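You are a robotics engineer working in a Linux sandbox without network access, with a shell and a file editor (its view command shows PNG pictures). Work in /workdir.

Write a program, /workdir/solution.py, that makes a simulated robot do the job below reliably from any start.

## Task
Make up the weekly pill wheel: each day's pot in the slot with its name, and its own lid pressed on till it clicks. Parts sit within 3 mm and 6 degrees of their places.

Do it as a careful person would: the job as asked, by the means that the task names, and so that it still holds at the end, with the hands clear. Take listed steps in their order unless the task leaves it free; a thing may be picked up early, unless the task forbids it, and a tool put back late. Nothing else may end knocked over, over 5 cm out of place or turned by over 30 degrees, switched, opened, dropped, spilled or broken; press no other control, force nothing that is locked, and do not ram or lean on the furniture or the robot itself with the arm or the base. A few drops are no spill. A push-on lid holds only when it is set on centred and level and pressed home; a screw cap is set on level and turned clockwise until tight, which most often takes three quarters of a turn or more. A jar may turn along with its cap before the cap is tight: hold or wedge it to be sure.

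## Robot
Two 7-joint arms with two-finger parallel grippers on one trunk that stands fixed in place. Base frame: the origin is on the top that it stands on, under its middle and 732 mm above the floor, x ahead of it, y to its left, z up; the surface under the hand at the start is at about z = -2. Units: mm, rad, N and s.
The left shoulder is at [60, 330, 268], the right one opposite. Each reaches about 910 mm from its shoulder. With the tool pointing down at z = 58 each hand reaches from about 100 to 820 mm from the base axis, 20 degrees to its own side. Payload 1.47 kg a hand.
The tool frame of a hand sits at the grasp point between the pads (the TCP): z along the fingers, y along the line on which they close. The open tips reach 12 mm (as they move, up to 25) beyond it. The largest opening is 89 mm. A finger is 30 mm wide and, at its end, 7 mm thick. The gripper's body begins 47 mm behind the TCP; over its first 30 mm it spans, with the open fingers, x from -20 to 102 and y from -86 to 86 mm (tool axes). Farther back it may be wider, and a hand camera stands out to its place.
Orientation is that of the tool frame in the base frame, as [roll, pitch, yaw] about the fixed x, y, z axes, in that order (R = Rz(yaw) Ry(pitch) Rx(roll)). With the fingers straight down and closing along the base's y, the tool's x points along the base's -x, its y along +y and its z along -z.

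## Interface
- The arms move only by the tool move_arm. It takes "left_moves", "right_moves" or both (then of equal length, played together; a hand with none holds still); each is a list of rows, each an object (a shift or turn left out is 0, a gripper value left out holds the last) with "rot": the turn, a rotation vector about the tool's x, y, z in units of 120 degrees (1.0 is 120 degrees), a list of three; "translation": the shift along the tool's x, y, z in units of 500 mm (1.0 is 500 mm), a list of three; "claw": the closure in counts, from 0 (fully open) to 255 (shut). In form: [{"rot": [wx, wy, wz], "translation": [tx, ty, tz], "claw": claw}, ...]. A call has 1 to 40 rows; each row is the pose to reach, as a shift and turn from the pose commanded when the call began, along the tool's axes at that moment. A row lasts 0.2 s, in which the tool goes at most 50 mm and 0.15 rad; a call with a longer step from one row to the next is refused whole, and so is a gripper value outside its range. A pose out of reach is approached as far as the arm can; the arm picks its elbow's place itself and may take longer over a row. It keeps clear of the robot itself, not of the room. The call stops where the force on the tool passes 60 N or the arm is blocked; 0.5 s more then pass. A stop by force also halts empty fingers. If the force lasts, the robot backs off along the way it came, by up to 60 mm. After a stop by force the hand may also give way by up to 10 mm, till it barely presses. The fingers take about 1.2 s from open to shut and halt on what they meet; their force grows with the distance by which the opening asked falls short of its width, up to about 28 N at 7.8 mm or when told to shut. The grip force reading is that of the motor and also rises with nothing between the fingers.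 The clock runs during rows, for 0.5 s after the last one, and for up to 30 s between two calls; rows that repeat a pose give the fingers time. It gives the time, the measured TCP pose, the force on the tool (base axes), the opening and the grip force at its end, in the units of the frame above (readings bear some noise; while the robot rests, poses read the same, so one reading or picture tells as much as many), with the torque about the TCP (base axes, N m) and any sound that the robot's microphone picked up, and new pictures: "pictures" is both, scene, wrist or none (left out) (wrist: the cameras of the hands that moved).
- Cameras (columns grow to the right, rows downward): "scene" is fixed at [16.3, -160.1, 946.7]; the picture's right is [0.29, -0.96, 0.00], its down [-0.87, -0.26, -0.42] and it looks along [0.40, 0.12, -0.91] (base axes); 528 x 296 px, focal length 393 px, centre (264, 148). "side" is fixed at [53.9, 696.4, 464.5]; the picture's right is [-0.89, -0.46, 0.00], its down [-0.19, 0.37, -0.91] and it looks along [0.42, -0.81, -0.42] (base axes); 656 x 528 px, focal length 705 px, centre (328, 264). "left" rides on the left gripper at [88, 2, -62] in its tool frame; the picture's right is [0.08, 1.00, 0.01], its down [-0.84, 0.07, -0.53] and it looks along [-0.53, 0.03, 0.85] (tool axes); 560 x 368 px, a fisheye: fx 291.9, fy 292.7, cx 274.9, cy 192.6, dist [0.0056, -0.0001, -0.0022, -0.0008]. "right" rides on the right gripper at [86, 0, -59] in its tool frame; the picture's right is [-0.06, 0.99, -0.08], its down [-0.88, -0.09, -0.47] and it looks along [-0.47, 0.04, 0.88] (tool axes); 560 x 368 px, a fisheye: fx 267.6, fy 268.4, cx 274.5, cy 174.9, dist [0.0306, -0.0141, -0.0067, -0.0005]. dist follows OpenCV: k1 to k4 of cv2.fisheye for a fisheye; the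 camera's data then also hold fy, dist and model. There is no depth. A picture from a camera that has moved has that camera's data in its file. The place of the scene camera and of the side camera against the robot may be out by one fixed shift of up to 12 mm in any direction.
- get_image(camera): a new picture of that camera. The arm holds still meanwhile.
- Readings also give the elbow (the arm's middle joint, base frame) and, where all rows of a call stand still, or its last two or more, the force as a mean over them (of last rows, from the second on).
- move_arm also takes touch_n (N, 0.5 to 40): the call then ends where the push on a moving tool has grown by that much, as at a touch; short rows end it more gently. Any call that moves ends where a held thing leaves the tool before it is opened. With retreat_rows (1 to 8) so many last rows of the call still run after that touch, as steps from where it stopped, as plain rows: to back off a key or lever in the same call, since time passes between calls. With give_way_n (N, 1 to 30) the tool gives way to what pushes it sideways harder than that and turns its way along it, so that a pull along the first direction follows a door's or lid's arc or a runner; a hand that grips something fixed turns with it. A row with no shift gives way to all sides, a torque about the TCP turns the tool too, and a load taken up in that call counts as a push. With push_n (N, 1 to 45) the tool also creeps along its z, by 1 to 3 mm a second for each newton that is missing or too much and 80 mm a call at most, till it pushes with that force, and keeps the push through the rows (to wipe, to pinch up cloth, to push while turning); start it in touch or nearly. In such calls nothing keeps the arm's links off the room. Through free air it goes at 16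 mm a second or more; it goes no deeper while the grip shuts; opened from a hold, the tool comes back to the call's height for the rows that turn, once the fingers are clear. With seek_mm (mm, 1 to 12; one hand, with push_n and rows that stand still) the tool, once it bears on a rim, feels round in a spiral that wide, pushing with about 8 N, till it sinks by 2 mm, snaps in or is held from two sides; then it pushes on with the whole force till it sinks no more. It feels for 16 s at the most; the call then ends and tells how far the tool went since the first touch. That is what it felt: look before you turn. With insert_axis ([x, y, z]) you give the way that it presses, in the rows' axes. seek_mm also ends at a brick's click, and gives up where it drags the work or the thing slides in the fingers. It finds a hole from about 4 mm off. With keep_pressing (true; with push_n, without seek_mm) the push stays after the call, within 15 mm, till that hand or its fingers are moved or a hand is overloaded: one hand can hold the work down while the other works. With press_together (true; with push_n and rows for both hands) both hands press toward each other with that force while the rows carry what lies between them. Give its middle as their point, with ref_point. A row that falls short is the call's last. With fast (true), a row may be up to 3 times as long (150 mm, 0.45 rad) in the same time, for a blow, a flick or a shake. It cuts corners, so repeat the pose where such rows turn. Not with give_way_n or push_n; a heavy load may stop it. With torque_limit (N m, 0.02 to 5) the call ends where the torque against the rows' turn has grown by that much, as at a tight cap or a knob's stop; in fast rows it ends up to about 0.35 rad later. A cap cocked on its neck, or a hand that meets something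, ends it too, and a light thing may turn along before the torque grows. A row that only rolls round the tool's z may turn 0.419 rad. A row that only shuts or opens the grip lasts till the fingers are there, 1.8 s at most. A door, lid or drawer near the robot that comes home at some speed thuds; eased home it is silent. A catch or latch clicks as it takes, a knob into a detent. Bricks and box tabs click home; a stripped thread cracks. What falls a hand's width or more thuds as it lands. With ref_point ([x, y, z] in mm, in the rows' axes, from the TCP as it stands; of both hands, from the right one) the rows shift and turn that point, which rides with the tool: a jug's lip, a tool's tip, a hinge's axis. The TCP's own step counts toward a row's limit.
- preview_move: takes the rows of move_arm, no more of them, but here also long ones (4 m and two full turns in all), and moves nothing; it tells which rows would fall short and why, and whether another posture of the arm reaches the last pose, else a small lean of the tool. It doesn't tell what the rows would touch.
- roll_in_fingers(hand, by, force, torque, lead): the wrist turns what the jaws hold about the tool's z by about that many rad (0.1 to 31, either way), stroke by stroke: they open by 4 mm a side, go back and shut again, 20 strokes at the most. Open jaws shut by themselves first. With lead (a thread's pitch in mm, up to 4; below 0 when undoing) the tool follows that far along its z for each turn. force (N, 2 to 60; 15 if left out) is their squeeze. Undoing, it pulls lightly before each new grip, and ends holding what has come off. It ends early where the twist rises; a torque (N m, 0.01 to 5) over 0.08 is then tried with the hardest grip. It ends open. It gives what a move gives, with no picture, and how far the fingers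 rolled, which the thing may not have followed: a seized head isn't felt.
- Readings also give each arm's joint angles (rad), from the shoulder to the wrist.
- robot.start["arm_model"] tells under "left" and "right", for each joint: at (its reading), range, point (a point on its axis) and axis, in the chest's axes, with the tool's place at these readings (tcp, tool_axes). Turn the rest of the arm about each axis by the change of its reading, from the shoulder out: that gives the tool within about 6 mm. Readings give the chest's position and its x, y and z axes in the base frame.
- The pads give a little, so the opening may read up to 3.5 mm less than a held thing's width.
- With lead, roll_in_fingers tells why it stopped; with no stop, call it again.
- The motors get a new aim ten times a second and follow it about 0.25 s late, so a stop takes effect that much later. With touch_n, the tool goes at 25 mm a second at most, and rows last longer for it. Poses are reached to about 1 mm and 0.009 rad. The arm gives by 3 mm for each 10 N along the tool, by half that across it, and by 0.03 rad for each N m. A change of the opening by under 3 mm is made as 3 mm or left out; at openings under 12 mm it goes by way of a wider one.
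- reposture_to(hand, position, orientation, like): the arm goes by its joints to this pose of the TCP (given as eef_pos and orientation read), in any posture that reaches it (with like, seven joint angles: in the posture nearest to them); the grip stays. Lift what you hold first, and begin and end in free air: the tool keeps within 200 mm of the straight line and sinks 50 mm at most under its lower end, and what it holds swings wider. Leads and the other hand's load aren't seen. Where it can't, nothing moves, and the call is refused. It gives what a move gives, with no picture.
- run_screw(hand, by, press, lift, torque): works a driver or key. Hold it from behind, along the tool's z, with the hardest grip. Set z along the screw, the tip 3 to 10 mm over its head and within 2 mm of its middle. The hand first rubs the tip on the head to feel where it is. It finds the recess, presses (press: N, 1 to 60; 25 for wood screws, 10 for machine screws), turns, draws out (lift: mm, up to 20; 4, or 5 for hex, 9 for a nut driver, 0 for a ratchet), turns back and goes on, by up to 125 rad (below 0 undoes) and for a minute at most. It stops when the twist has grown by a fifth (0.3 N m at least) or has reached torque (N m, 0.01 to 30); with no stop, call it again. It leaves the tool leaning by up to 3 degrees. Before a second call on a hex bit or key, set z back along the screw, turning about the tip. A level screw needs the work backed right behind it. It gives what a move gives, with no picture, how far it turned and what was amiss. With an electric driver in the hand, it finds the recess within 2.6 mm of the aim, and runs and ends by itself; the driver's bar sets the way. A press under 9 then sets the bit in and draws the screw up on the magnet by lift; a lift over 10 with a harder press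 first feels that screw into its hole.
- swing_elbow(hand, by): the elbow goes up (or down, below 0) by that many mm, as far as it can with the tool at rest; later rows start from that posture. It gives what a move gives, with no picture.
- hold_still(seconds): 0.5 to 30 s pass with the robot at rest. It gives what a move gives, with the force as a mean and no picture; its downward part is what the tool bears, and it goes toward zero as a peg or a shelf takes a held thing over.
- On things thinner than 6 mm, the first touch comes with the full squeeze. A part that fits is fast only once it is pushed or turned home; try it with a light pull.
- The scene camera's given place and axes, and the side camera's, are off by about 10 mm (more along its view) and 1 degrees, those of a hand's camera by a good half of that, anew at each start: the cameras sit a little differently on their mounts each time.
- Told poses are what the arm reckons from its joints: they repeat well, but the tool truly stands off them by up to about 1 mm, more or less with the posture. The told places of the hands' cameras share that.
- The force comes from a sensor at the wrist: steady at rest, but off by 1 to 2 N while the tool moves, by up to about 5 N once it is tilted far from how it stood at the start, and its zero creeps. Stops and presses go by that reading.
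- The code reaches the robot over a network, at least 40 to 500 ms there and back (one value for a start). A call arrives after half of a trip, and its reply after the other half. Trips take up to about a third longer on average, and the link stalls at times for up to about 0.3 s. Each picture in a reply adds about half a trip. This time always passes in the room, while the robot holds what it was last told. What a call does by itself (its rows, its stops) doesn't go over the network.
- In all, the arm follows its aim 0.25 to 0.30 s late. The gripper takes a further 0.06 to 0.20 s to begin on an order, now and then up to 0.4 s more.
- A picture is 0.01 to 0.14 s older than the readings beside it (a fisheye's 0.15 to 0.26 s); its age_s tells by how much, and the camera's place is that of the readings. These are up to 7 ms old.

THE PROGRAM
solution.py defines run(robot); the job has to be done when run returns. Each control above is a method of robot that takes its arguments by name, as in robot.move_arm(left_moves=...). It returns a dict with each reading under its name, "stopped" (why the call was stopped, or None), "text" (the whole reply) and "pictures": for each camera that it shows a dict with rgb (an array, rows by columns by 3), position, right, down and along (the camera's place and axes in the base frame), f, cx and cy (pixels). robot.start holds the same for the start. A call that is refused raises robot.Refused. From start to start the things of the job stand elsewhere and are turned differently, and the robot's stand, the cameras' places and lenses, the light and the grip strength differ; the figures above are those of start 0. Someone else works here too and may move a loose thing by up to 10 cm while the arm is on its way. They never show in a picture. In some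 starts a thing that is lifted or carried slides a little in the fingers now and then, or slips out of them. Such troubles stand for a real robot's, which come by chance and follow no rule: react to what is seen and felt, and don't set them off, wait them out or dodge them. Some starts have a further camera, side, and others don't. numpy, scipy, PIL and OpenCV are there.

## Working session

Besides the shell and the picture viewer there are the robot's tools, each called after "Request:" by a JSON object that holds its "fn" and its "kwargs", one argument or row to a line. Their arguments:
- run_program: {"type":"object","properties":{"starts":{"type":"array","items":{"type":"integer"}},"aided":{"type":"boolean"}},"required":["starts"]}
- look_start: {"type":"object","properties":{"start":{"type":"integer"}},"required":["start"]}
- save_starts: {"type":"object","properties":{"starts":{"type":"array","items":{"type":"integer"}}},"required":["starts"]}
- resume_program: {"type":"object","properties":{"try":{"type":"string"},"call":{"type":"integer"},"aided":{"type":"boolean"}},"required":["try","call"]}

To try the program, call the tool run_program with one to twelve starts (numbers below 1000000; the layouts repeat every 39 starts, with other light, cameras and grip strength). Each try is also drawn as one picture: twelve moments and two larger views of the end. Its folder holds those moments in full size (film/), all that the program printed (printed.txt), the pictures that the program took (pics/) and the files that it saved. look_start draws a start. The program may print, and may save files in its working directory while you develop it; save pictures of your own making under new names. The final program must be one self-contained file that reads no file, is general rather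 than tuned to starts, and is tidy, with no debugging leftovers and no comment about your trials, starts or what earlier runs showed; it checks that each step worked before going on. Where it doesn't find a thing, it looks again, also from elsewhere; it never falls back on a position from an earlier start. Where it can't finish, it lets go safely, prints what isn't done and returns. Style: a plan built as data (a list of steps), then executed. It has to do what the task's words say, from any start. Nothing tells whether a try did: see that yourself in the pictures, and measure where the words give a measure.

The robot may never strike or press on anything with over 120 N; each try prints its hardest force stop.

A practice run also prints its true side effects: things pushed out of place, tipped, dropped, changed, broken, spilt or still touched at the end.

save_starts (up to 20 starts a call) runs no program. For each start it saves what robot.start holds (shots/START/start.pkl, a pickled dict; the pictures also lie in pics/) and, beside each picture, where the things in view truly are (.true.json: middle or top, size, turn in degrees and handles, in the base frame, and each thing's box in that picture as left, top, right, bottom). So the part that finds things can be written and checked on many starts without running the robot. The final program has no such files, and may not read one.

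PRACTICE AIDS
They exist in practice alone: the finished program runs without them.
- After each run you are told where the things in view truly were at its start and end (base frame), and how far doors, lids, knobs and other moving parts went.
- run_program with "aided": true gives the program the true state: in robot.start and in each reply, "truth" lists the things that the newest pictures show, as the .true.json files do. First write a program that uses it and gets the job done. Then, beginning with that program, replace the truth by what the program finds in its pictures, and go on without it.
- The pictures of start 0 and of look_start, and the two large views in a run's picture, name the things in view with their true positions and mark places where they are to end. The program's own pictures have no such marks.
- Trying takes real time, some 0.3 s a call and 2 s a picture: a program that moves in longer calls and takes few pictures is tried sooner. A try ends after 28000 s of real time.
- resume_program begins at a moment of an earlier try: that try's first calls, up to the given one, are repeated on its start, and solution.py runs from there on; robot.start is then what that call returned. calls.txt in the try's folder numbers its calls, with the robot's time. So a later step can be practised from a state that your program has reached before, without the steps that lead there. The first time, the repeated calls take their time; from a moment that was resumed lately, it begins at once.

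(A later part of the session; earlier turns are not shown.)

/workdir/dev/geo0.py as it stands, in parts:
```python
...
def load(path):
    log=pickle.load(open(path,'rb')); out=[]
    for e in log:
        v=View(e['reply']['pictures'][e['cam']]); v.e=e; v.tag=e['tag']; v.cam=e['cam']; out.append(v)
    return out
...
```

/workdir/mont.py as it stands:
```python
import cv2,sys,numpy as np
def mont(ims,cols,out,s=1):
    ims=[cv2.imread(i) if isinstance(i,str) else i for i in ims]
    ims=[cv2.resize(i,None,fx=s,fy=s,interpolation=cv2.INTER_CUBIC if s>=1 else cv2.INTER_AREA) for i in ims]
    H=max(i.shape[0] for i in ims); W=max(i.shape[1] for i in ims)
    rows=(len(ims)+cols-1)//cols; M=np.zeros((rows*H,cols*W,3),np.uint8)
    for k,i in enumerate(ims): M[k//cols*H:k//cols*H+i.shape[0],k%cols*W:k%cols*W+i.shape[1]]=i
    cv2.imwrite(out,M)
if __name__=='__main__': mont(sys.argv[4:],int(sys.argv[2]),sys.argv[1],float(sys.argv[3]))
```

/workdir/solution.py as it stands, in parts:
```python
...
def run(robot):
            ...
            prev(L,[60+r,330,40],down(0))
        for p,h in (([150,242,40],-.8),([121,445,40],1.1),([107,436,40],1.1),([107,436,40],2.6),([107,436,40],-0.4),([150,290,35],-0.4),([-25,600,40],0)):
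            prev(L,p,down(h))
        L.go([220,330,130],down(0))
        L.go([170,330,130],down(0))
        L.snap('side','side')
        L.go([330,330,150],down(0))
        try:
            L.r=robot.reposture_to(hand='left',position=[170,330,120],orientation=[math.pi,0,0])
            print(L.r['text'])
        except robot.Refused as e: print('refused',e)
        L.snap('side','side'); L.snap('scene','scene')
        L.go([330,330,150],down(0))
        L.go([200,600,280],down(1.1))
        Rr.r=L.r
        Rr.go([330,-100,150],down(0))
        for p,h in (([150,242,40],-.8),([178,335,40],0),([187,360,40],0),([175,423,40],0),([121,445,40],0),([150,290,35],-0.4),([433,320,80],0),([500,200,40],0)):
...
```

Request:
{"fn": "run_program", "kwargs": {
  "starts": [0],
  "aided": true
}}

```text
start 0: the program ran to its end; ended at 30 s after 37 calls; force stops 0; side effects: none; picture: runs/004_start0/film.png
truly, at the start (base frame, mm): pill wheel base middle [364.0, -32.0, 15.0], turned -81.0 degrees; monday pot middle [397.0, 291.0, 20.0], turned 90.0 degrees; tuesday pot middle [228.0, 106.0, 18.0], turned 13.0 degrees; wednesday pot middle [503.0, 254.0, 17.0], turned 76.0 degrees; thursday pot middle [464.0, 132.0, 20.0], turned -72.0 degrees; friday pot middle [150.0, 242.0, 14.0], turned 75.0 degrees; saturday pot middle [394.0, 153.0, 20.0], turned -79.0 degrees; sunday pot middle [333.0, 117.0, 20.0], turned -87.0 degrees; monday lid middle [336.0, -198.0, 15.0], turned -92.0 degrees; tuesday lid middle [348.0, -367.0, 9.0], turned 2.0 degrees; wednesday lid middle [254.0, -158.0, 15.0], turned 24.0 degrees; thursday lid middle [487.0, -139.0, 11.0], turned -62.0 degrees; friday lid middle [325.0, -301.0, 15.0], turned 81.0 degrees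; saturday lid middle [240.0, -360.0, 9.0], turned -127.0 degrees; sunday lid middle [448.0, -250.0, 15.0], turned -6.0 degrees; grey lid board middle [365.0, -245.0, 1.0], turned -93.0 degrees
truly, at the end (base frame, mm): pill wheel base middle [364.0, -32.0, 15.0], turned -81.0 degrees; monday pot middle [397.0, 291.0, 20.0], turned 90.0 degrees; tuesday pot middle [228.0, 106.0, 18.0], turned 13.0 degrees; wednesday pot middle [503.0, 254.0, 17.0], turned 76.0 degrees; thursday pot middle [464.0, 132.0, 20.0], turned -72.0 degrees; friday pot middle [150.0, 242.0, 14.0], turned 75.0 degrees; saturday pot middle [394.0, 153.0, 20.0], turned -79.0 degrees; sunday pot middle [333.0, 117.0, 20.0], turned -87.0 degrees; monday lid middle [336.0, -198.0, 15.0], turned -92.0 degrees; tuesday lid middle [348.0, -367.0, 9.0], turned 2.0 degrees; wednesday lid middle [254.0, -158.0, 15.0], turned 24.0 degrees; thursday lid middle [487.0, -139.0, 11.0], turned -62.0 degrees; friday lid middle [325.0, -301.0, 15.0], turned 81.0 degrees; saturday lid middle [240.0, -360.0, 9.0], turned -127.0 degrees; sunday lid middle [448.0, -250.0, 15.0], turned -6.0 degrees; muslin cloth middle [280.0, 440.0, 20.0], its own corners [[301.0, 448.0, -1.0], [267.0, 329.0, -1.0], [351.0, 390.0, -1.0], [280.0, 566.0, -1.0]], 25% lying open
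e; nothing moved
left go [330. 330. 150.] err [-0.4 -0.5 -0.3] [0.32 0.17 0.11] F [0.0, -0.1, 0.1] w 88.9 0.1 q [ 0.95 -0.96 -0.9   2.77 -0.76  1.22  0.64] t 18.7 None
left go [200. 600. 280.] err [-1.8  1.2 -2. ] [-0.35 -0.18  0.4 ] F [0.2, -0.3, 0.3] w 88.9 0.1 q [ 0.26 -1.16 -0.84  2.36 -0.75  1.72  0.81] t 21.2 None
right go [ 330. -100.  150.] err [ 1.6 -1.6 -0.3] [-0.02  0.   -0.52] F [0.0, 0.0, -0.1] w 88.9 0.0 q [ 0.2  -0.31  0.49  2.57  0.19  0.87  0.56] t 25.4 None
PREV right [150, 242, 40] 5 {'stopped': None, 'every row is in reach': ''} 
PREV right [178, 335, 40] 5 {'stopped': None, 'right hand would fall short': "row 5 (row 5: the arm would meet the robot's body; short by 34.0 mm and 0.0 rad; no clear posture reaches the last pose from here; it does with the tool turned by [0.192, 0.192, 0.0] rad about the base axes)"} 
PREV right [187, 360, 40] 5 {'stopped': None, 'right hand would fall short': "row 5 (row 5: the arm would meet the robot's body; short by 14.0 mm and 0.0 rad; no clear posture reaches the last pose from here; it does with the tool turned by [0.192, 0.192, 0.0] rad about the base axes)"} 
PREV right [175, 423, 40] 6 {'stopped': None, 'right hand would fall short': 'row 6 (row 6: the arm is stretched; short by 48.0 mm and 0.0 rad; no clear posture reaches the last pose from here)'} 
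PREV right [121, 445, 40] 6 {'stopped': None, 'right hand would fall short': "row 5, 6 (row 5: the arm would meet the robot's body; short by 75.0 mm and 0.0 rad; no clear posture reaches the last pose from here)"} 
PREV right [150, 290, 35] 5 {'stopped': None, 'right hand would fall short': "row 5 (row 5: the arm would meet the robot's body; short by 38.0 mm and 0.035 rad; no clear posture reaches the last pose from here; it does with the tool turned by [0.209, 0.489, 0.0] rad about the base axes)"} 
PREV right [433, 320, 80] 5 {'stopped': None, 'right hand would fall short': 'row 5 (row 5: the arm is stretched; short by 29.0 mm and 0.0 rad; no clear posture reaches the last pose from here; it does with the tool turned by [0.524, 0.0, 0.0] rad about the base axes)'} 
PREV right [500, 200, 40] 4 {'stopped': None, 'every row is in reach': ''} 
right go [300. 200. 130.] err [-2.   0.6 -1. ] [-0.21 -0.    0.11] F [-0.4, 0.1, 0.2] w 88.9 0.1 q [ 0.62  0.56  0.64  1.69 -0.38  1.02  1.39] t 28.3 None
right go [178. 335. 100.] err [  7.1 -10.3   2.2] [-0.21 -0.    0.4 ] F [-0.4, -0.2, -0.3] w 88.9 0.0 q [ 1.04  0.9   0.56  1.19 -0.46  1.18  1.6 ] t 29.9 None
```

```bash
cd /workdir; head -22 runs/004_start0/printed.txt | cut -c1-420; ls runs/004_start0/pics/*png; python3 mont.py v/a.png 3 0.9 $(ls runs/004_start0/pics/0[1-9]*png)
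```

```text
right go [ 200. -600.  280.] err [-0.7 -0.2 -0.4] [ 0.3  -0.08 -0.06] F [-0.2, -0.1, 0.2] w 88.9 0.0 q [-0.51 -0.68 -0.45  2.42 -0.28  1.36  0.29] t 7.2 None
left go [330. 300. 150.] err [-0.1  0.   0.2] [-0.03 -0.29  0.17] F [0.1, -0.1, 0.4] w 88.9 0.0 q [ 0.11 -0.62 -0.    2.82 -0.    0.93  0.12] t 12.8 None
PREV left [320, 330, 40] 2 {'stopped': None, 'every row is in reach': ''} 
PREV left [280, 330, 40] 2 {'stopped': None, 'every row is in reach': ''} 
PREV left [250, 330, 40] 2 {'stopped': None, 'every row is in reach': ''} 
PREV left [220, 330, 40] 2 {'stopped': None, 'left hand would fall short': 'row 2 (row 2: joint 4 at its end (1 is at the shoulder); short by 16.0 mm and 0.0 rad; another posture of the arm reaches the last pose)'} 
PREV left [190, 330, 40] 2 {'stopped': None, 'left hand would fall short': 'row 2 (row 2: joint 2, 4 at its end (1 is at the shoulder); short by 41.0 mm and 0.0 rad; another posture of the arm reaches the last pose)'} 
PREV left [170, 330, 40] 2 {'stopped': None, 'left hand would fall short': 'row 2 (row 2: joint 2, 4 at its end (1 is at the shoulder); short by 59.0 mm and 0.0 rad; no clear posture reaches the last pose from here; it does with the tool turned by [0.0, 0.262, 0.0] rad about the base axes)'} 
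PREV left [150, 242, 40] 3 {'stopped': None, 'left hand would fall short': 'row 3 (row 3: joint 2, 4 at its end (1 is at the shoulder); short by 62.0 mm and 0.227 rad; another posture of the arm reaches the last pose)'} 
PREV left [121, 445, 40] 3 {'stopped': None, 'left hand would fall short': 'row 2, 3 (row 2: joint 2, 4 at its end (1 is at the shoulder); short by 11.0 mm and 0.035 rad; another posture of the arm reaches the last pose)'} 
PREV left [107, 436, 40] 3 {'stopped': None, 'left hand would fall short': 'row 2, 3 (row 2: joint 2, 4 at its end (1 is at the shoulder); short by 23.0 mm and 0.087 rad; no clear posture reaches the last pose from here; it does with the tool turned by [-0.244, -0.087, 0.0] rad about the base axes)'} 
PREV left [107, 436, 40] 6 {'stopped': None, 'left hand would fall short': "row 4, 5, 6 (row 4: the arm would meet the robot's body; short by 24.0 mm and 0.209 rad; no clear posture reaches the last pose from here)"} 
PREV left [107, 436, 40] 3 {'stopped': None, 'left hand would fall short': 'row 2, 3 (row 2: joint 2, 4 at its end (1 is at the shoulder); short by 25.0 mm and 0.035 rad; no clear posture reaches the last pose from here)'} 
PREV left [150, 290, 35] 3 {'stopped': None, 'left hand would fall short': 'row 3 (row 3: joint 2, 4 at its end (1 is at the shoulder); short by 73.0 mm and 0.14 rad; no clear posture reaches the last pose from here; it does with the tool turned by [-0.192, 0.489, 0.0] rad about the base axes)'} 
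PREV left [-25, 600, 40] 5 {'stopped': None, 'every row is in reach': ''} 
left go [220. 330. 130.] err [ 0.1 -0.1 -0.1] [-0.09 -0.11  0.11] F [0.0, -0.4, 0.3] w 88.9 0.1 q [ 0.05 -1.29 -0.07  3.15 -0.07  1.28  0.06] t 14.9 None
left go [170. 330. 130.] err [18.3  0.1  0.1] [-0.21  0.11  0.  ] F [-0.2, -0.2, -0.1] w 88.9 0.0 q [ 0.54 -1.73 -0.58  3.16 -0.58  1.71  0.55] t 16.1 None
left go [330. 330. 150.] err [ 1.  -0.3  0.1] [ 0.26  0.4  -0.4 ] F [-0.1, -0.2, 0.3] w 88.9 0.1 q [ 0.96 -0.96 -0.9   2.76 -0.76  1.23  0.63] t 17.6 None
refused it found no way there; nothing moved
left go [330. 330. 150.] err [-0.4 -0.5 -0.3] [0.32 0.17 0.11] F [0.0, -0.1, 0.1] w 88.9 0.1 q [ 0.95 -0.96 -0.9   2.77 -0.76  1.22  0.64] t 18.7 None
left go [200. 600. 280.] err [-1.8  1.2 -2. ] [-0.35 -0.18  0.4 ] F [0.2, -0.3, 0.3] w 88.9 0.1 q [ 0.26 -1.16 -0.84  2.36 -0.75  1.72  0.81] t 21.2 None
right go [ 330. -100.  150.] err [ 1.6 -1.6 -0.3] [-0.02  0.   -0.52] F [0.0, 0.0, -0.1] w 88.9 0.0 q [ 0.2  -0.31  0.49  2.57  0.19  0.87  0.56] t 25.4 None
runs/004_start0/pics/000_left.png
runs/004_start0/pics/000_right.png
runs/004_start0/pics/000_scene.png
runs/004_start0/pics/000_side.png
runs/004_start0/pics/020_side.png
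runs/004_start0/pics/023_side.png
runs/004_start0/pics/024_scene.png
runs/004_start0/pics/039_side.png
runs/004_start0/pics/040_scene.png
```

View /workdir/v/a.png

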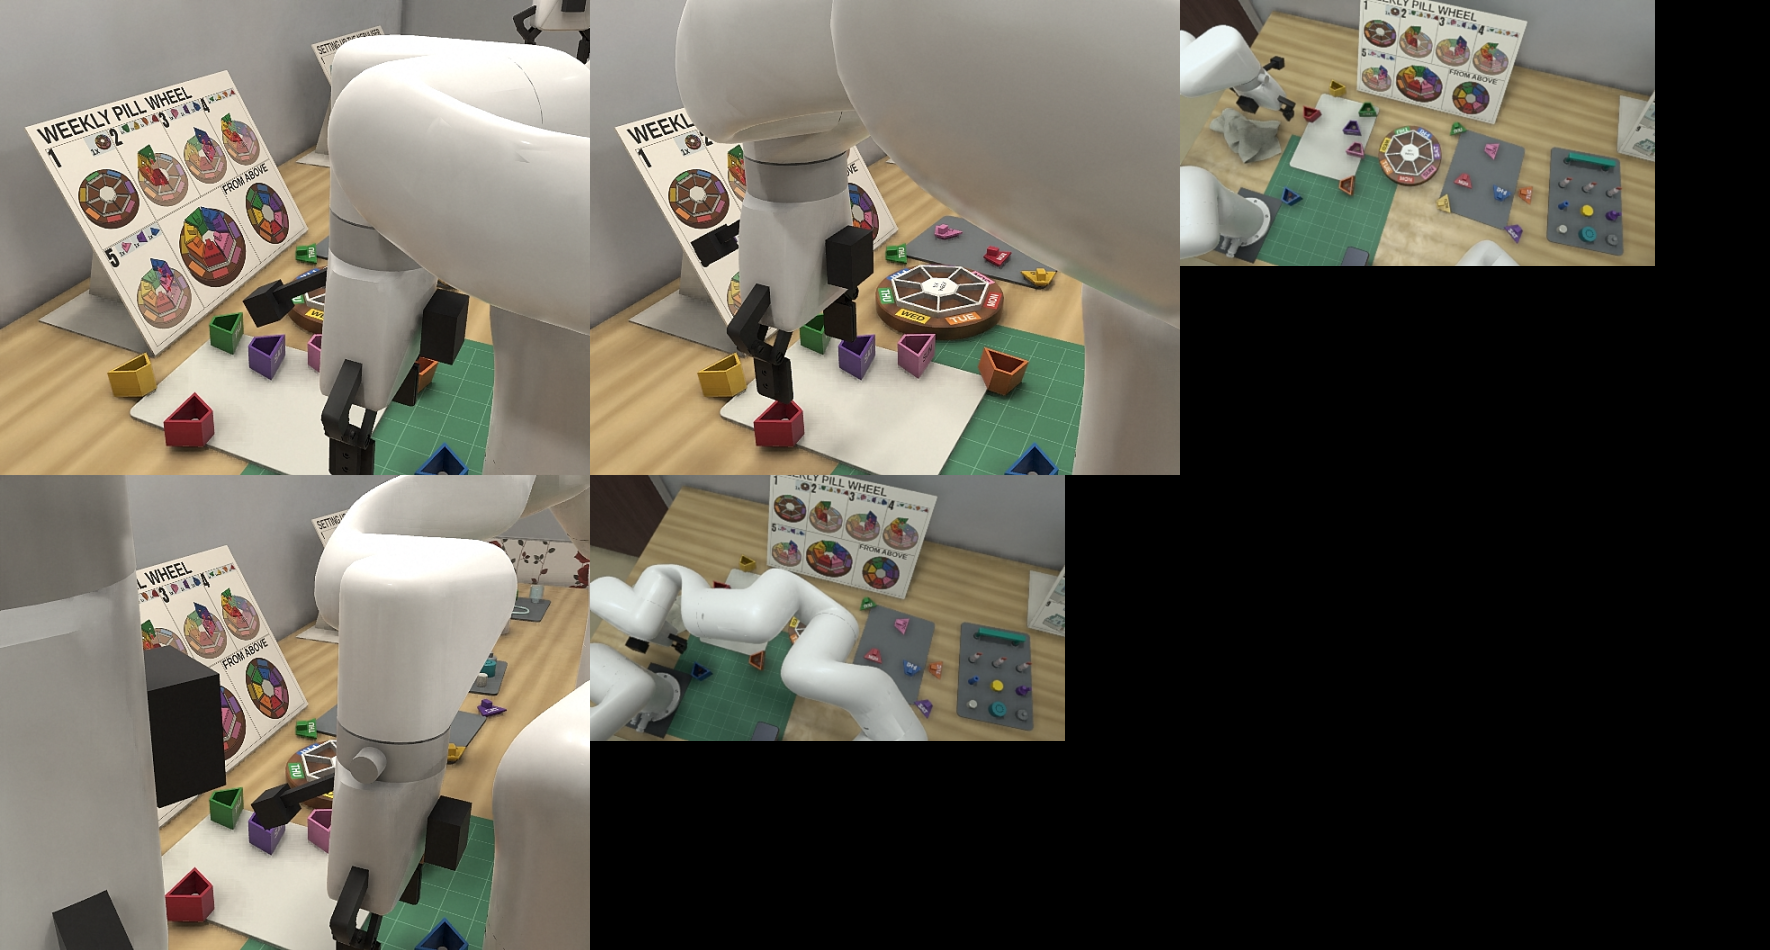

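```bash
cd /workdir; mkdir -p src; cat > src/10_geometry.py <<'E'
"""Makes up the weekly pill wheel: every pot into its day's slot, then every lid onto its pot.

The hand cameras are calibrated on the wheel, the parts are found by fitting their known shapes to
the pictures, and every grasp, insertion and click is checked before the next step begins.
Lengths are in mm, angles in rad; poses are 4 x 4 matrices in the base frame.
"""
import itertools
import math
from dataclasses import dataclass, field
from functools import lru_cache

import cv2
import numpy as np
from scipy import ndimage
from scipy.optimize import least_squares, linear_sum_assignment
from scipy.spatial.transform import Rotation

DAYS = ("Monday", "Tuesday", "Wednesday", "Thursday", "Friday", "Saturday", "Sunday")
DAY_RGB = np.array([(160, 40, 45), (185, 95, 40), (185, 150, 35), (40, 115, 55),
                    (35, 75, 150), (90, 55, 135), (190, 110, 150)], np.float32)

# Shapes at scale 1. A part's origin is the middle of the plane where pot and lid meet; its x points
# to the long side and its z up. The wheel's origin is the middle of the slots' floor, x to Monday.
SECTOR = 2 * math.pi / 7
HALF_DEPTH, HALF_WIDTH, POT_HEIGHT, WALL = 17.0, 18.3, 32.0, 3.0
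PLUG, PLATE, KNOB_TOP, KNOB_X, KNOB_HALF = 6.0, 3.0, 15.6, -5.5, (8.4, 5.9)
DISC_RADIUS, DISC_HEIGHT, FRAME_HEIGHT = 90.0, 24.0, 10.0
HUB, SLOT_MIDDLE, RIM_INNER, RIM_OUTER = 25.5, 43.1, 60.7, 64.3
LABEL_INNER, LABEL_OUTER, LABEL_HALF = 67.0, 84.7, 22.1

UP = np.array([0.0, 0.0, 1.0])
inv = np.linalg.inv
norm = np.linalg.norm


class Trouble(Exception):
    """A step did not work out; the message says how."""


# ---------------------------------------------------------------------------------------- geometry

def wrap(angle):
    return (angle + math.pi) % (2 * math.pi) - math.pi


def unit(vectors):
    return vectors / (norm(vectors, axis=-1, keepdims=True) + 1e-9)


def azimuth(vector):
    return math.atan2(vector[1], vector[0])


def frame(axes=np.eye(3), origin=(0, 0, 0)):
    pose = np.eye(4)
    pose[:3, :3], pose[:3, 3] = axes, origin
    return pose


def shift(x=0.0, y=0.0, z=0.0):
    return frame(origin=(x, y, z))


def turn(x=0.0, y=0.0, z=0.0):
    return frame(cv2.Rodrigues(np.array([x, y, z], float))[0])


def twist(six):
    return shift(*six[:3]) @ turn(*six[3:])


def untwist(pose):
    return np.r_[pose[:3, 3], Rotation.from_matrix(pose[:3, :3]).as_rotvec()]


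def carry_points(pose, points):
    return np.asarray(points) @ pose[:3, :3].T + pose[:3, 3]


def tilt_of(pose):
    return math.acos(np.clip(pose[2, 2], -1, 1))


def pointing_down(position, heading):
    """The tool pose with the fingers straight down and the camera on the side given by heading."""
    return shift(*position) @ turn(z=heading) @ turn(x=math.pi)


class Prism:
    """A convex upright prism over an anticlockwise outline."""

    def __init__(self, outline, bottom, top):
        self.outline, self.bottom, self.top = np.array(outline, float), bottom, top
        run = np.roll(self.outline, -1, 0) - self.outline
        sides = unit(np.c_[run[:, 1], -run[:, 0], np.zeros(len(run))])
        self.normals = np.vstack([sides, UP, -UP])
        self.offsets = np.r_[(sides[:, :2] * self.outline).sum(1), top, -bottom]
        self.corners = np.array([(*p, z) for z in (bottom, top) for p in self.outline])

    def edges(self):
        """Each edge as its two ends and the normals of the faces that meet there."""
        count = len(self.outline)
        for i in range(count):
            a, b, side = self.outline[i], self.outline[(i + 1) % count], self.normals[i]
            yield (*a, self.top), (*b, self.top), side, UP
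            yield (*a, self.bottom), (*b, self.bottom), side, -UP
            if self.top - self.bottom > 5:
                yield (*a, self.bottom), (*a, self.top), side, self.normals[(i - 1) % count]

    def hides(self, points, eye, margin):
        room = self.offsets + margin - points @ self.normals.T
        pace = (eye - points) @ self.normals.T
        hit = room / np.where(abs(pace) < 1e-9, 1e-9, pace)
        return np.where(pace < 0, hit, 0).max(1) < np.where(pace >= 0, hit, 1).min(1)

    def distance(self, points):
        return (points @ self.normals.T - self.offsets).max(-1)


def box(x0, x1, y0, y1, z0, z1):
    return Prism([(x0, y0), (x1, y0), (x1, y1), (x0, y1)], z0, z1)


def trapezoid(inset=0.0):
    depth, width = HALF_DEPTH - inset, HALF_WIDTH - inset / math.cos(SECTOR / 2)
    flare = depth * math.tan(SECTOR / 2)
    return np.array([(-depth, flare - width), (depth, -flare - width),
                     (depth, width + flare), (-depth, width - flare)])


def along_outline(outline, height, step):
    return np.array([(*(a + (b - a) * t), height) for a, b in zip(outline, np.roll(outline, -1, 0))
                     for t in np.linspace(0.1, 0.9, max(2, int(norm(b - a) / step)))])


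def chroma(rgb):
    """Colour without brightness: the length tells the saturation, the direction the hue."""
    axes = np.array([[2, -1, -1], [0, 3 ** 0.5, -3 ** 0.5]], np.float32).T / 6 ** 0.5
    return rgb @ axes / (rgb.mean(-1, keepdims=True) + 12)


class Shape:
    """Points along a thing's edges, with what a picture should show across each of them.

    An edge is (start, end, normal, normal, inside), where inside is the way in which (brightness,
    chroma) changes on stepping onto the thing, or None for the thing's own colour.
    """

    def __init__(self, edges, solids, scale, step, skin=()):
        rows = []
        for a, b, first, second, inside in edges:
            a, b = np.array(a, float), np.array(b, float)
            length = norm(b - a)
            for t in np.linspace(1.2 / length, 1 - 1.2 / length, max(2, int(length / step))):
                rows.append([(a + (b - a) * t) * scale, (b - a) / length, first, second,
                             np.zeros(3) if inside is None else inside])
        self.points, self.tangents, self.first, self.second, self.inside = np.array(rows).swapaxes(0, 1)
        self.tinted = ~self.inside.any(1)
        self.solids = [Prism(s.outline * scale, s.bottom * scale, s.top * scale) for s in solids]
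        self.corners = np.vstack([s.corners for s in self.solids])
        self.skin = np.array(skin) * scale


BRIGHT = np.array([1.0, 0.0, 0.0])


def marking(a, b, inside, steepness=0.2):
    """An edge that is seen from above, with the outside on the right of the way from a to b."""
    out = unit(np.cross(np.subtract(b, a), UP))
    return a, b, unit(UP + 0.01 * out), unit(UP + steepness * out), inside


@lru_cache(maxsize=None)
def shape_of(kind, scale):
    if kind == "pot":
        body = Prism(trapezoid(), -POT_HEIGHT, 0)
        mouth = np.c_[trapezoid(WALL), np.zeros(4)]
        edges = [*body.edges(), *(marking(mouth[i], mouth[i - 1], BRIGHT, 0) for i in range(4))]
        return Shape(edges, [body], scale, 2.0, along_outline(trapezoid(WALL / 2), 0, 3))
    if kind == "lid":
        plate, plug = Prism(trapezoid(), 0, PLATE), Prism(trapezoid(WALL + 1), -PLUG, 0)
        knob = box(KNOB_X - KNOB_HALF[0], KNOB_X + KNOB_HALF[0], -KNOB_HALF[1], KNOB_HALF[1], PLATE, KNOB_TOP)
        edges = [*plate.edges(), *(edge for edge in knob.edges() if edge[3][2] > -1)]
        return Shape(edges, [plate, knob, plug], scale, 2.0, along_outline(trapezoid(2.0), PLATE, 3))
    edges, solids, ridge = [], [], FRAME_HEIGHT - 1.4
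    for day in range(7):
        slot, spoke = turn(z=-day * SECTOR)[:3, :3], turn(z=(0.5 - day) * SECTOR)[:3, :3]
        label = unit(np.r_[0.5, unit(chroma(DAY_RGB[day]))])
        for axes, a, b, inside, steepness in (
                (slot, (LABEL_OUTER, 4 - LABEL_HALF, 0), (LABEL_OUTER, LABEL_HALF - 4, 0), label, 0),
                (slot, (LABEL_INNER, -LABEL_HALF, 0), (LABEL_OUTER, -LABEL_HALF, 0), label, 0),
                (slot, (LABEL_OUTER, LABEL_HALF, 0), (LABEL_INNER, LABEL_HALF, 0), label, 0),
                (slot, (RIM_INNER, 25, ridge), (RIM_INNER, -25, ridge), BRIGHT, 0.9),
                (slot, (RIM_OUTER, -28, ridge), (RIM_OUTER, 28, ridge), BRIGHT, 0.9),
                (slot, (HUB, -10, ridge - 1.1), (HUB, 10, ridge - 1.1), BRIGHT, 0.9),
                (spoke, (31, -1.6, ridge), (64, -1.6, ridge), BRIGHT, 0.9),
                (spoke, (64, 1.6, ridge), (31, 1.6, ridge), BRIGHT, 0.9)):
            edges.append(marking(axes @ a, axes @ b, inside, steepness))
        wall = [(r, side * r * math.tan(SECTOR / 2), 0)
                for r, side in ((RIM_INNER, -1), (RIM_OUTER, -1), (RIM_OUTER, 1), (RIM_INNER, 1))]
        solids.append(Prism((wall @ slot.T)[:, :2], 0, ridge))
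    return Shape(edges, solids, scale, 2.5)


def tip_reach(gap):
    """How far the fingertips stand beyond the TCP at this opening."""
    return float(np.interp(gap, (0, 10, 20, 30, 42, 54, 70, 89), (24.3, 24.9, 25.1, 24.8, 23.8, 22.2, 18.6, 12)))


def finger_solids(gap):
    """Pads, ribs and knuckles in the tool frame."""
    tip, solids = tip_reach(gap), []
    for side in (-1, 1):
        for half, thick, low, high in ((15, 6.5, 45, 0), (8, 13, 45, 2), (15, 42, 75, 45)):
            y0, y1 = sorted((side * gap / 2, side * (gap / 2 + thick)))
            solids.append(box(-half, half, y0, y1, tip - low, tip - high))
    return solids


E
cat > src/20_vision.py <<'E'
# ------------------------------------------------------------------------------------------ vision

@dataclass
class Camera:
    """What has been learnt about a camera: the error of its told place, and its colour cast."""
    mount: np.ndarray = field(default_factory=lambda: np.eye(4))
    gains: np.ndarray = field(default_factory=lambda: np.ones(3, np.float32))


class View:
    """One picture with its lens model. blockers are (pose, solids) of what stands in the way."""

    def __init__(self, picture, camera, blockers=()):
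        u, _, vt = np.linalg.svd(np.column_stack([picture["right"], picture["down"], picture["along"]]))
        self.told = frame(u @ vt, picture["position"])
        self.camera, self.blockers = camera, list(blockers)
        self.focal = np.array([picture["f"], picture.get("fy", picture["f"])])
        self.centre = np.array([picture["cx"], picture["cy"]])
        self.bend = np.r_[1, picture["dist"]][::-1] if picture.get("model") == "fisheye" else None
        self.image = cv2.GaussianBlur(np.asarray(picture["rgb"], np.float32), (0, 0), 0.6)

    @property
    def pose(self):
        return self.told @ self.camera.mount

    @property
    def eye(self):
        return self.pose[:3, 3]

    def project(self, points):
        seen = carry_points(inv(self.pose), points)
        if self.bend is None:
            return seen[..., :2] / np.maximum(seen[..., 2:], 1) * self.focal + self.centre
        off_axis = np.hypot(seen[..., 0], seen[..., 1]) + 1e-9
        angle = np.arctan2(off_axis, seen[..., 2])
        bent = angle * np.polyval(self.bend, np.minimum(angle, 1.3) ** 2)
        return seen[..., :2] * (bent / off_axis)[..., None] * self.focal + self.centre

    def shows(self, pixels):
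        size = np.array(self.image.shape[1::-1])
        return (((pixels > 3) & (pixels < size - 4)).all(-1)
                & (norm((pixels - self.centre) / self.focal, axis=-1) < 0.97))

    def unblocked(self, points, others=()):
        free = np.ones(len(points), bool)
        for pose, solids in (*self.blockers, *others):
            back = inv(pose)
            local, eye = carry_points(back, points), carry_points(back, self.eye)
            for solid in solids:
                free &= ~solid.hides(local, eye, 0.6)
        return free

    def colours(self, pixels):
        pixels = pixels.astype(np.float32)
        flat = pixels if pixels.ndim == 3 else pixels[None]
        found = cv2.remap(self.image, flat, None, cv2.INTER_LINEAR, borderMode=cv2.BORDER_REPLICATE)
        return found.reshape(*pixels.shape[:-1], 3) * self.camera.gains

    def pixels_per_mm(self, point):
        return self.focal[0] / norm(point - self.eye)


def appearance(rgb):
    return np.concatenate([0.8 * np.log(rgb.mean(-1, keepdims=True) + 12), chroma(rgb)], -1)


@dataclass
class Profiles:
    """Edge evidence across each visible model point, at half-pixel steps about its expected place."""
    contrast: np.ndarray
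    peaks: np.ndarray
    places: np.ndarray
    slopes: np.ndarray
    weights: np.ndarray


def edge_profiles(view, shape, pose, tint, reach, pivot, others):
    eye = carry_points(inv(pose), view.eye)
    sight = unit(eye - shape.points)
    facing = np.sort([(sight * shape.first).sum(1), (sight * shape.second).sum(1)], axis=0)
    outline = shape.tinted & (facing[0] <= 0)
    seen = (facing[1] > 0) & (outline | (facing[0] > 0.15))
    for solid in shape.solids:
        seen &= ~solid.hides(shape.points, eye, -0.05)
    points = carry_points(pose, shape.points)
    pixels = view.project(points)
    seen &= view.shows(pixels) & view.unblocked(points, others)
    if seen.sum() < 12:
        return None
    points, pixels, outline, axes = points[seen], pixels[seen], outline[seen], pose[:3, :3]
    flow = np.stack([view.project(points + 0.1 * axis) - pixels for axis in np.eye(3)], -1) * 10
    along = unit(np.einsum("nij,nj->ni", flow, shape.tangents[seen] @ axes.T))
    across = np.c_[along[:, 1], -along[:, 0]]
    outward = np.einsum("nij,nj->ni", flow, (shape.first + shape.second)[seen] @ axes.T)
    outward[~outline] = np.einsum("nij,nj->ni", flow, np.cross(shape.tangents[seen], UP) @ axes.T)[~outline]
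    across *= np.sign((across * outward).sum(1) + 1e-9)[:, None]
    steps = np.arange(-2 * reach - 3, 2 * reach + 4) / 2
    line = pixels[:, None] + across[:, None] * steps[None, :, None]
    rgb = sum(view.colours(line + k * along[:, None]) for k in (-1.3, 0, 1.3)) / 3

    look = appearance(rgb)
    change = look[:, :-6] - look[:, 6:]
    expected = np.where(outline[:, None], np.r_[0, unit(tint)] * 1.3, shape.inside[seen])
    crease = shape.tinted[seen] & ~outline
    unsigned = np.where(crease, 0.7, np.where(outline, 0.2, 0.0))
    contrast = np.maximum(np.einsum("nkc,nc->nk", change, expected), unsigned[:, None] * norm(change, axis=2))
    contrast = contrast ** 2 / (contrast ** 2 + 0.16 ** 2)

    steep = norm(rgb[:, 3:-1] - rgb[:, 1:-3], axis=2)
    before, here, after = steep[:, :-2], steep[:, 1:-1], steep[:, 2:]
    peaks = (here >= before) & (here > after)
    places = steps[3:-3] + peaks * 0.25 * (before - after) / np.minimum(before - 2 * here + after, -1e-6)

    about = pose @ pivot
    push = np.einsum("ni,nij->nj", across, flow) @ about[:3, :3]
    slopes = np.hstack([push, np.cross(carry_points(inv(about), points), push)])
    return Profiles(contrast, peaks, places, slopes, np.where(crease, 0.4, 1.0))


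@dataclass
class Fit:
    pose: np.ndarray
    support: float = 0.0
    count: int = 0


def fit_shape(shape, guess, doubt, views, tint=(1.0, 0.0), pivot=np.eye(4), others=()):
    """The pose near guess at which the shape's edges lie on those in the views.

    doubt holds the spreads of the three shifts and three turns, in the frame guess @ pivot. A random
    search finds the right edges; least squares then settles on them. support (0 to 1) tells how much
    of the expected contrast is there.
    """
    doubt, state, rng = np.array(doubt, float), np.zeros(6), np.random.default_rng(0)

    def pose_at(z):
        return guess @ pivot @ twist(z * doubt) @ inv(pivot)

    def measure(reach):
        found = [edge_profiles(v, shape, pose_at(state), np.asarray(tint), reach, pivot, others) for v in views]
        found = [vars(p).values() for p in found if p is not None]
        return Profiles(*map(np.concatenate, zip(*found))) if found else None

    spread = max(v.pixels_per_mm(guess[:3, 3]) for v in views) * max(doubt[:3].max(), 20 * doubt[3:].max())
    for reach, width in ((int(np.clip(3 * spread, 4, 24)), 1.0), (5, min(0.4, 1.5 / spread))):
        seen = measure(reach)
        if seen is None:
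            return Fit(guess)
        mean, root, rows = np.zeros(6), np.eye(6) * width, np.arange(len(seen.slopes))[:, None]
        for blur in np.geomspace(reach / 2.5, 0.8, 6):
            table = ndimage.gaussian_filter1d(seen.contrast, blur, axis=1)
            table[:, [0, -1]] = 0
            tries = mean + rng.standard_normal((500, 6)) @ root.T
            columns = np.clip(2 * ((seen.slopes * doubt) @ tries.T + reach) + 0.5, 0, 4 * reach).astype(int)
            merit = seen.weights @ table[rows, columns] / seen.weights.sum() - 0.002 * ((state + tries) ** 2).sum(1)
            best = tries[np.argsort(merit)[-25:]]
            mean, root = best[-12:].mean(0), np.linalg.cholesky(1.3 * np.cov(best.T) + 1e-6 * np.eye(6))
        state += mean

    for tolerance in (1.5, 1.0, 0.7, 0.7):
        seen = measure(3)
        if seen is None:
            return Fit(guess)
        merit = seen.contrast * seen.peaks / (1 + (seen.places / (2 * tolerance)) ** 2)
        pick = np.arange(len(merit)), merit.argmax(1)
        miss, strength = seen.places[pick], (seen.contrast * seen.peaks)[pick] * seen.weights
        slopes, step = seen.slopes * doubt, np.zeros(6)
        for _ in range(4):
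            trust = strength / (1 + ((miss - slopes @ step) / tolerance) ** 2) ** 2
            step = np.linalg.solve(slopes.T * trust @ slopes + np.eye(6), slopes.T @ (trust * miss) - state)
        state += step
    support = strength @ np.exp(-0.5 * (miss - slopes @ step) ** 2) / seen.weights.sum()
    return Fit(pose_at(state), float(support), len(miss))


def from_above(view, area, height, cell):
    """The view laid flat on a level plane: colours, where they are valid, and the cells' places."""
    (x0, x1), (y0, y1) = area
    xs, ys = np.meshgrid(np.arange(x0, x1, cell), np.arange(y0, y1, cell))
    points = np.dstack([xs, ys, np.full_like(xs, height)])
    pixels = view.project(points)
    return view.colours(pixels), view.shows(pixels), points


def spot_wheel(views, area, height, scales, filled=()):
    """Matches a drawing of the wheel against the views: (likeness, pose, scale) of the best place."""
    cell = 3.0

    def features(rgb):
        return (appearance(rgb) * (0.7, 1, 1)).astype(np.float32)

    flats = []
    for view in views:
        rgb, valid, points = from_above(view, area, height + FRAME_HEIGHT / 2, cell / 2)
        flat = features(rgb)
        flat = (flat - cv2.GaussianBlur(flat, (0, 0), 12)) * valid[..., None]
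        flats.append(cv2.GaussianBlur(flat, (0, 0), 1.6)[::2, ::2].copy())
    xs, ys = np.meshgrid(*[np.arange(-66, 67) * cell / 2] * 2)
    best = (-1.0, None, None)
    for scale, yaw in itertools.product(scales, np.arange(56) * SECTOR / 8):
        day = np.round((yaw - np.arctan2(ys, xs)) / SECTOR)
        local = (xs + 1j * ys) * np.exp(-1j * (yaw - day * SECTOR)) / scale
        out, side, day = local.real, abs(local.imag), day.astype(int) % 7
        drawing = np.full((*xs.shape, 3), (95, 65, 50), np.float32)
        slot = (out > HUB) & (out < RIM_INNER) & (side < out * math.tan(SECTOR / 2) - 1.8)
        drawing[(out < RIM_OUTER) & ~slot] = 190
        painted = (out > LABEL_INNER) & (out < LABEL_OUTER) & (side < LABEL_HALF) | slot & np.isin(day, filled)
        drawing[painted] = DAY_RGB[day[painted]]
        drawing = features(drawing)
        drawing = (drawing - cv2.GaussianBlur(drawing, (0, 0), 12)) * (abs(local) < DISC_RADIUS - 2)[..., None]
        drawing = cv2.GaussianBlur(drawing, (0, 0), 1.6)[::2, ::2].copy()
        likeness = sum(np.maximum(cv2.matchTemplate(f, drawing, cv2.TM_CCORR_NORMED), 0) for f in flats) / len(flats)
        row, column = np.unravel_index(likeness.argmax(), likeness.shape)
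        if likeness[row, column] > best[0]:
            x, y, _ = points[2 * row + 66, 2 * column + 66]
            best = (float(likeness[row, column]), shift(x, y, height) @ turn(z=yaw), scale)
    return best


def calibrate_on_wheel(views, rough):
    """Sets the views' camera right from several looks at the empty wheel: (wheel pose, scale)."""
    sightings = []
    area = [(c - 140, c + 140) for c in rough[:2, 3]]
    for view in views:
        _, pose, scale = spot_wheel([view], area, rough[2, 3], np.geomspace(0.84, 1.18, 7))
        fit = fit_shape(shape_of("wheel", scale), pose, (3, 3, 4, 0.012, 0.012, 0.04), [view])
        if fit.support > 0.45:
            sightings.append((view, inv(view.pose) @ fit.pose, scale))
    if len(sightings) < len(views) - 1:
        raise Trouble("the wheel was not seen clearly enough to calibrate the camera")

    def misfit(x):
        back, rows = inv(shift(*x[6:9]) @ turn(z=x[9])), [x[:3] / 8, x[3:6] / 0.012]
        for view, seen, scale in sightings:
            placed = view.told @ twist(x[:6]) @ frame(seen[:3, :3], seen[:3, 3] * x[10] / scale)
            rows.append(untwist(back @ placed) / (0.25, 0.25, 0.25, 0.003, 0.003, 0.002))
        return np.concatenate(rows)

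    first = sightings[0][0].pose @ sightings[0][1]
    x = least_squares(misfit, np.r_[np.zeros(6), first[:3, 3], azimuth(first[:, 0]), 1.0], x_scale="jac").x
    if abs(misfit(x)).max() > 6:
        raise Trouble("the looks at the wheel do not agree")
    camera, wheel = views[0].camera, shift(*x[6:9]) @ turn(z=x[9])
    camera.mount = twist(x[:6])
    hub = carry_points(wheel, [(20 * x[10] * math.cos(a), 20 * x[10] * math.sin(a), FRAME_HEIGHT) for a in range(44)])
    white = np.median(np.vstack([view.colours(view.project(hub)) for view in views]), axis=0)
    camera.gains = camera.gains * white.mean() / white
    return wheel, float(x[10])


E
cat > build.sh <<'E'
#!/bin/bash
cat "$@" > solution.py; python3 -m py_compile solution.py
E
cat > dev/common.py <<'E'
import sys,pickle,glob,time
sys.path.insert(0,'/workdir')
from mont import mont
for f in sorted(glob.glob('/workdir/src/[1-4]*.py')): exec(compile(open(f).read(),f,'exec'))
def draw(view,items,s=3,crop=None,half=60):
    im=cv2.resize(np.clip(view.image,0,255).astype(np.uint8)[...,::-1],None,fx=s,fy=s,interpolation=cv2.INTER_CUBIC)
    for it in items:
        shape,pose=it[:2]; col=it[2] if len(it)>2 else (0,255,0)
        eye=carry_points(inv(pose),view.eye); vis=np.ones(len(shape.points),bool)
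        for so in shape.solids: vis&=~so.hides(shape.points,eye,-0.05)
        for u in (view.project(carry_points(pose,shape.points[vis]))+.5)*s-.5: cv2.circle(im,tuple(np.round(u*8).astype(int)),6,col,-1,cv2.LINE_AA,3)
    if crop is not None:
        u=view.project(np.array(crop,float))*s
        im=cv2.getRectSubPix(im,(int(2*half*s),int(2*half*s)),(float(u[0]),float(u[1])))
    return im
E
cat > dev/t1.py <<'E'
exec(open('dev/common.py').read())
log=pickle.load(open('runs/003_start0/log.pkl','rb'))
cams={k:Camera() for k in ('left','right','side','scene')}
V=[View(e['reply']['pictures'][e['cam']],cams[e['cam']]) for e in log]
t=time.time()
w,s=calibrate_on_wheel(V[:5],shift(360,-30,20)); print(untwist(w),s,untwist(cams['left'].mount),cams['left'].gains,time.time()-t)
for v in V[:7]:
    t=time.time(); f=fit_shape(shape_of('wheel',s),w@twist([2,-2,0,0,0,0.02]),(3,3,.3,.002,.002,.03),[v]); print(untwist(inv(w)@f.pose).round(3),f.support,f.count,time.time()-t)
g=shift(333,117,39)@turn(z=math.radians(-177))
for v in V[8:13]:
    t=time.time(); f=fit_shape(shape_of('pot',s),g@twist([2,-2,1,0.1,0,0.05]),(2,2,2,.1,.1,.06),[v],chroma(DAY_RGB[6])); print((untwist(inv(g)@f.pose)*[1,1,1,57,57,57]).round(2),f.support,f.count,time.time()-t)
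g=shift(336,-198,1.8)@turn(z=math.radians(-182.5)); cams['right'].mount=twist([-3.36,1.43,.3,-.0012,-.002,-.0016])
for v in V[14:20]:
    t=time.time(); f=fit_shape(shape_of('lid',s),g@twist([2,-2,1,0.1,0,0.05]),(2,2,2,.1,.1,.06),[v],chroma(DAY_RGB[0])); print((untwist(inv(g)@f.pose)*[1,1,1,57,57,57]).round(2),f.support,f.count,time.time()-t)
E
python3 dev/t1.py
```

```text
[363.65543917 -31.71134808  26.50112782  -0.          -0.
  -2.97413899] 1.0027984526063236 [-3.25884747e+00  1.66439880e+00  6.96548731e-01 -3.71827417e-03
  8.32441063e-03  2.04440176e-03] [1.0190477 0.9930816 0.9884109] 9.353003025054932
[ 0.117  0.048 -0.033  0.001 -0.    -0.   ] 0.8141116531541455 722 0.0670006275177002
[-0.005  0.041 -0.421  0.001 -0.001  0.001] 0.8285362997942044 650 0.0593419075012207
[ 0.002  0.013  0.055  0.001 -0.001  0.002] 0.8310157961366818 679 0.06648731231689453
[ 0.105 -0.102  0.054  0.001 -0.001 -0.001] 0.8355368879201508 657 0.06269001960754395
[-0.201  0.011  0.351  0.001 -0.001 -0.001] 0.8386030808520673 651 0.05889558792114258
[ 0.267 -0.234  0.219  0.003 -0.001 -0.   ] 0.8435479871256479 482 0.05596423149108887
[-0.497 -0.042  0.2    0.001 -0.001  0.   ] 0.7616601233783755 550 0.0606541633605957Traceback (most recent call last):
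  File "/workdir/dev/t1.py", line 11, in <module>
    t=time.time(); f=fit_shape(shape_of('pot',s),g@twist([2,-2,1,0.1,0,0.05]),(2,2,2,.1,.1,.06),[v],chroma(DAY_RGB[6])); print((untwist(inv(g)@f.pose)*[1,1,1,57,57,57]).round(2),f.support,f.count,time.time()-t)
                               ~~~~~~~~^^^^^^^^^
  File "/workdir/src/10_geometry.py", line 179, in shape_of
    return Shape(edges, [body], scale, 2.0, along_outline(trapezoid(WALL / 2), 0, 3))
  File "/workdir/src/10_geometry.py", line 151, in __init__
    for a, b, first, second, inside in edges:
        ^^^^^^^^^^^^^^^^^^^^^^^^^^^
ValueError: not enough values to unpack (expected 5, got 4)
```

```bash
cd /workdir; python3 - <<'E'
import re
p='src/10_geometry.py'; s=open(p).read()
s=s.replace("side, UP\n","side, UP, None\n").replace("side, -UP\n","side, -UP, None\n").replace("self.normals[(i - 1) % count]\n","self.normals[(i - 1) % count], None\n")
s=s.replace('"""Each edge as its two ends and the normals of the faces that meet there."""','"""Each edge in the form that Shape takes."""')
open(p,'w').write(s)
E
python3 dev/t1.py | tail -11
cat > dev/t2.py <<'E'
exec(open('dev/common.py').read())
C=frame(Rotation.from_rotvec(np.radians([-25.2,-22,88])).as_matrix(),(87,1,-60))
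def aim(h,roll,pitch,dist,off=(0,0)):
    R=pointing_down((0,0,0),math.radians(h))@turn(x=math.radians(roll))@turn(y=math.radians(pitch))
    tgt=carry_points(R@C,dist*unit(np.array([off[0],off[1],1.])))
    return shift(*-tgt)@R
def ana(S):
    T=[aim(*s) for s in S]
    def f(x):
        back=inv(shift(*x[6:9])@turn(z=x[9])); rows=[x[:3]/8,x[3:6]/.012]
        for t in T:
            seen=inv(t@C); rows.append(untwist(back@t@C@twist(x[:6])@frame(seen[:3,:3],seen[:3,3]*(1+x[10])))/(.25,.25,.25,.002,.002,.0012))
        return np.concatenate(rows)
    J=np.array([(f(e*1e-5)-f(0*e))/1e-5 for e in np.eye(11)]).T; Cv=inv(J.T@J)
    P=shift(0,0,40); g=lambda x: untwist(inv(P)@C@twist(x)@inv(C)@P)
    G=np.array([g(e*1e-5)/1e-5 for e in np.eye(6)]).T
    print((np.sqrt(np.diag(G@Cv[:6,:6]@G.T))*[1,1,1,57,57,57]).round(2),'scale %.4f'%Cv[10,10]**.5,'wz %.2f'%Cv[8,8]**.5)
    for t in T: print('     tcp',t[:3,3].round(),'cam',(t@C)[:3,3].round(),'wrist',carry_points(t,(0,0,-250)).round())
ana([(-90,0,0,190),(0,0,0,190),(90,0,0,190),(90,0,0,290)])
ana([(-90,0,0,170),(-90,0,30,280),(90,0,30,170),(90,0,0,280)])
ana([(-90,0,-10,170),(-90,0,30,280,(.5,0)),(180,0,0,170),(90,0,30,170),(90,0,-10,280,(.5,0))])
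ana([(-90,0,0,160),(-90,0,35,170),(-90,0,0,300,(.5,-.3)),(90,0,0,300,(.5,-.3)),(90,0,35,170),(90,0,0,160)])
ana([(-90,25,0,170),(-90,-25,0,170),(-90,0,30,290),(90,0,30,170),(90,0,0,160)])
E
python3 dev/t2.py
```

```text
[1.35 0.22 1.97 3.35 0.51 0.72] 0.6941568666951607 98 0.0175020694732666
[ 0.19  0.05  1.25  0.14 -0.21  0.8 ] 0.6541152496044497 181 0.02188396453857422
[ 0.83 -0.2   0.59  0.3  -0.15  0.97] 0.6388860567241006 207 0.02469038963317871
[ 0.13 -0.79  0.86  0.08 -0.32  0.46] 0.6736415250658184 181 0.02277398109436035
[-0.02 -0.52  1.27  0.14 -0.22  0.65] 0.6352859070618663 189 0.023526430130004883
[-0.26 -0.06 -0.32 -0.25  0.08 -0.  ] 0.6584778366030646 130 0.01774430274963379
[-0.71 -0.06 -1.48  0.65 -0.42 -0.15] 0.7881217746751192 121 0.016196012496948242
[-0.25  0.37 -0.62 -0.3  -0.25  0.19] 0.6902393393928942 115 0.016106367111206055
[ 1.16  0.17 -1.83  1.3  -0.82  0.79] 0.7122322268642753 122 0.016405582427978516
[ 0.11 -0.37 -0.    0.65 -0.11  0.2 ] 0.7632673652336492 121 0.01610422134399414
[-0.06 -0.05 -0.46 -0.13  0.67  0.12] 0.8928871531048809 87 0.013761520385742188
[0.36 0.18 8.   0.06 0.05 0.34] scale 0.0030 wz 8.02
     tcp [  7.  -8. 104.] cam [  6. -95. 164.] wrist [  7.  -8. 354.]
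     tcp [  8.   7. 104.] cam [ 95.   6. 164.] wrist [  8.   7. 354.]
     tcp [ -7.   8. 104.] cam [ -6.  95. 164.] wrist [ -7.   8. 354.]
     tcp [-10.  58. 191.] cam [ -9. 145. 251.] wrist [-10.  58. 441.]
[0.33 0.15 0.65 0.08 0.05 0.19] scale 0.0023 wz 0.48
     tcp [ 7.  2. 87.] cam [  6. -85. 147.] wrist [  7.   2. 337.]
     tcp [ 10.  45. 184.] cam [  9.  -1. 280.] wrist [ 10. 170. 401.]
     tcp [ -7. -45.  74.] cam [ -6.   0. 170.] wrist [  -7. -170.  291.]
     tcp [-10.  53. 182.] cam [ -9. 140. 242.] wrist [-10.  53. 432.]
[0.23 0.16 0.45 0.04 0.05 0.09] scale 0.0016 wz 0.36
     tcp [  7. -13.  86.] cam [   6. -109.  130.] wrist [  7. -57. 332.]
     tcp [134.  43. 151.] cam [133.  -2. 246.] wrist [134. 168. 367.]
     tcp [ 2. -7. 87.] cam [-85.  -6. 147.] wrist [  2.  -7. 337.]
     tcp [ -7. -45.  74.] cam [ -6.   0. 170.] wrist [  -7. -170.  291.]
     tcp [-134.   64.  143.] cam [-133.  160.  187.] wrist [-134.  107.  389.]
[0.18 0.13 0.41 0.04 0.04 0.09] scale 0.0012 wz 0.40
     tcp [ 6.  7. 78.] cam [  5. -80. 138.] wrist [  6.   7. 328.]
     tcp [ 7. 51. 70.] cam [  6.  14. 169.] wrist [  7. 195. 275.]
     tcp [140.  25. 198.] cam [139. -62. 258.] wrist [140.  25. 448.]
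     tcp [-140.  -25.  198.] cam [-139.   62.  258.] wrist [-140.  -25.  448.]
     tcp [ -7. -51.  70.] cam [ -6. -14. 169.] wrist [  -7. -195.  275.]
     tcp [-6. -7. 78.] cam [ -5.  80. 138.] wrist [ -6.  -7. 328.]
[0.25 0.13 0.46 0.05 0.05 0.13] scale 0.0023 wz 0.32
     tcp [-31.   2.  82.] cam [-57. -85. 136.] wrist [-136.    2.  308.]
     tcp [43.  2. 76.] cam [ 67. -85. 131.] wrist [148.   2. 303.]
     tcp [ 10.  45. 194.] cam [  9.  -1. 290.] wrist [ 10. 170. 411.]
     tcp [ -7. -45.  74.] cam [ -6.   0. 170.] wrist [  -7. -170.  291.]
     tcp [-6. -7. 78.] cam [ -5.  80. 138.] wrist [ -6.  -7. 328.]
```

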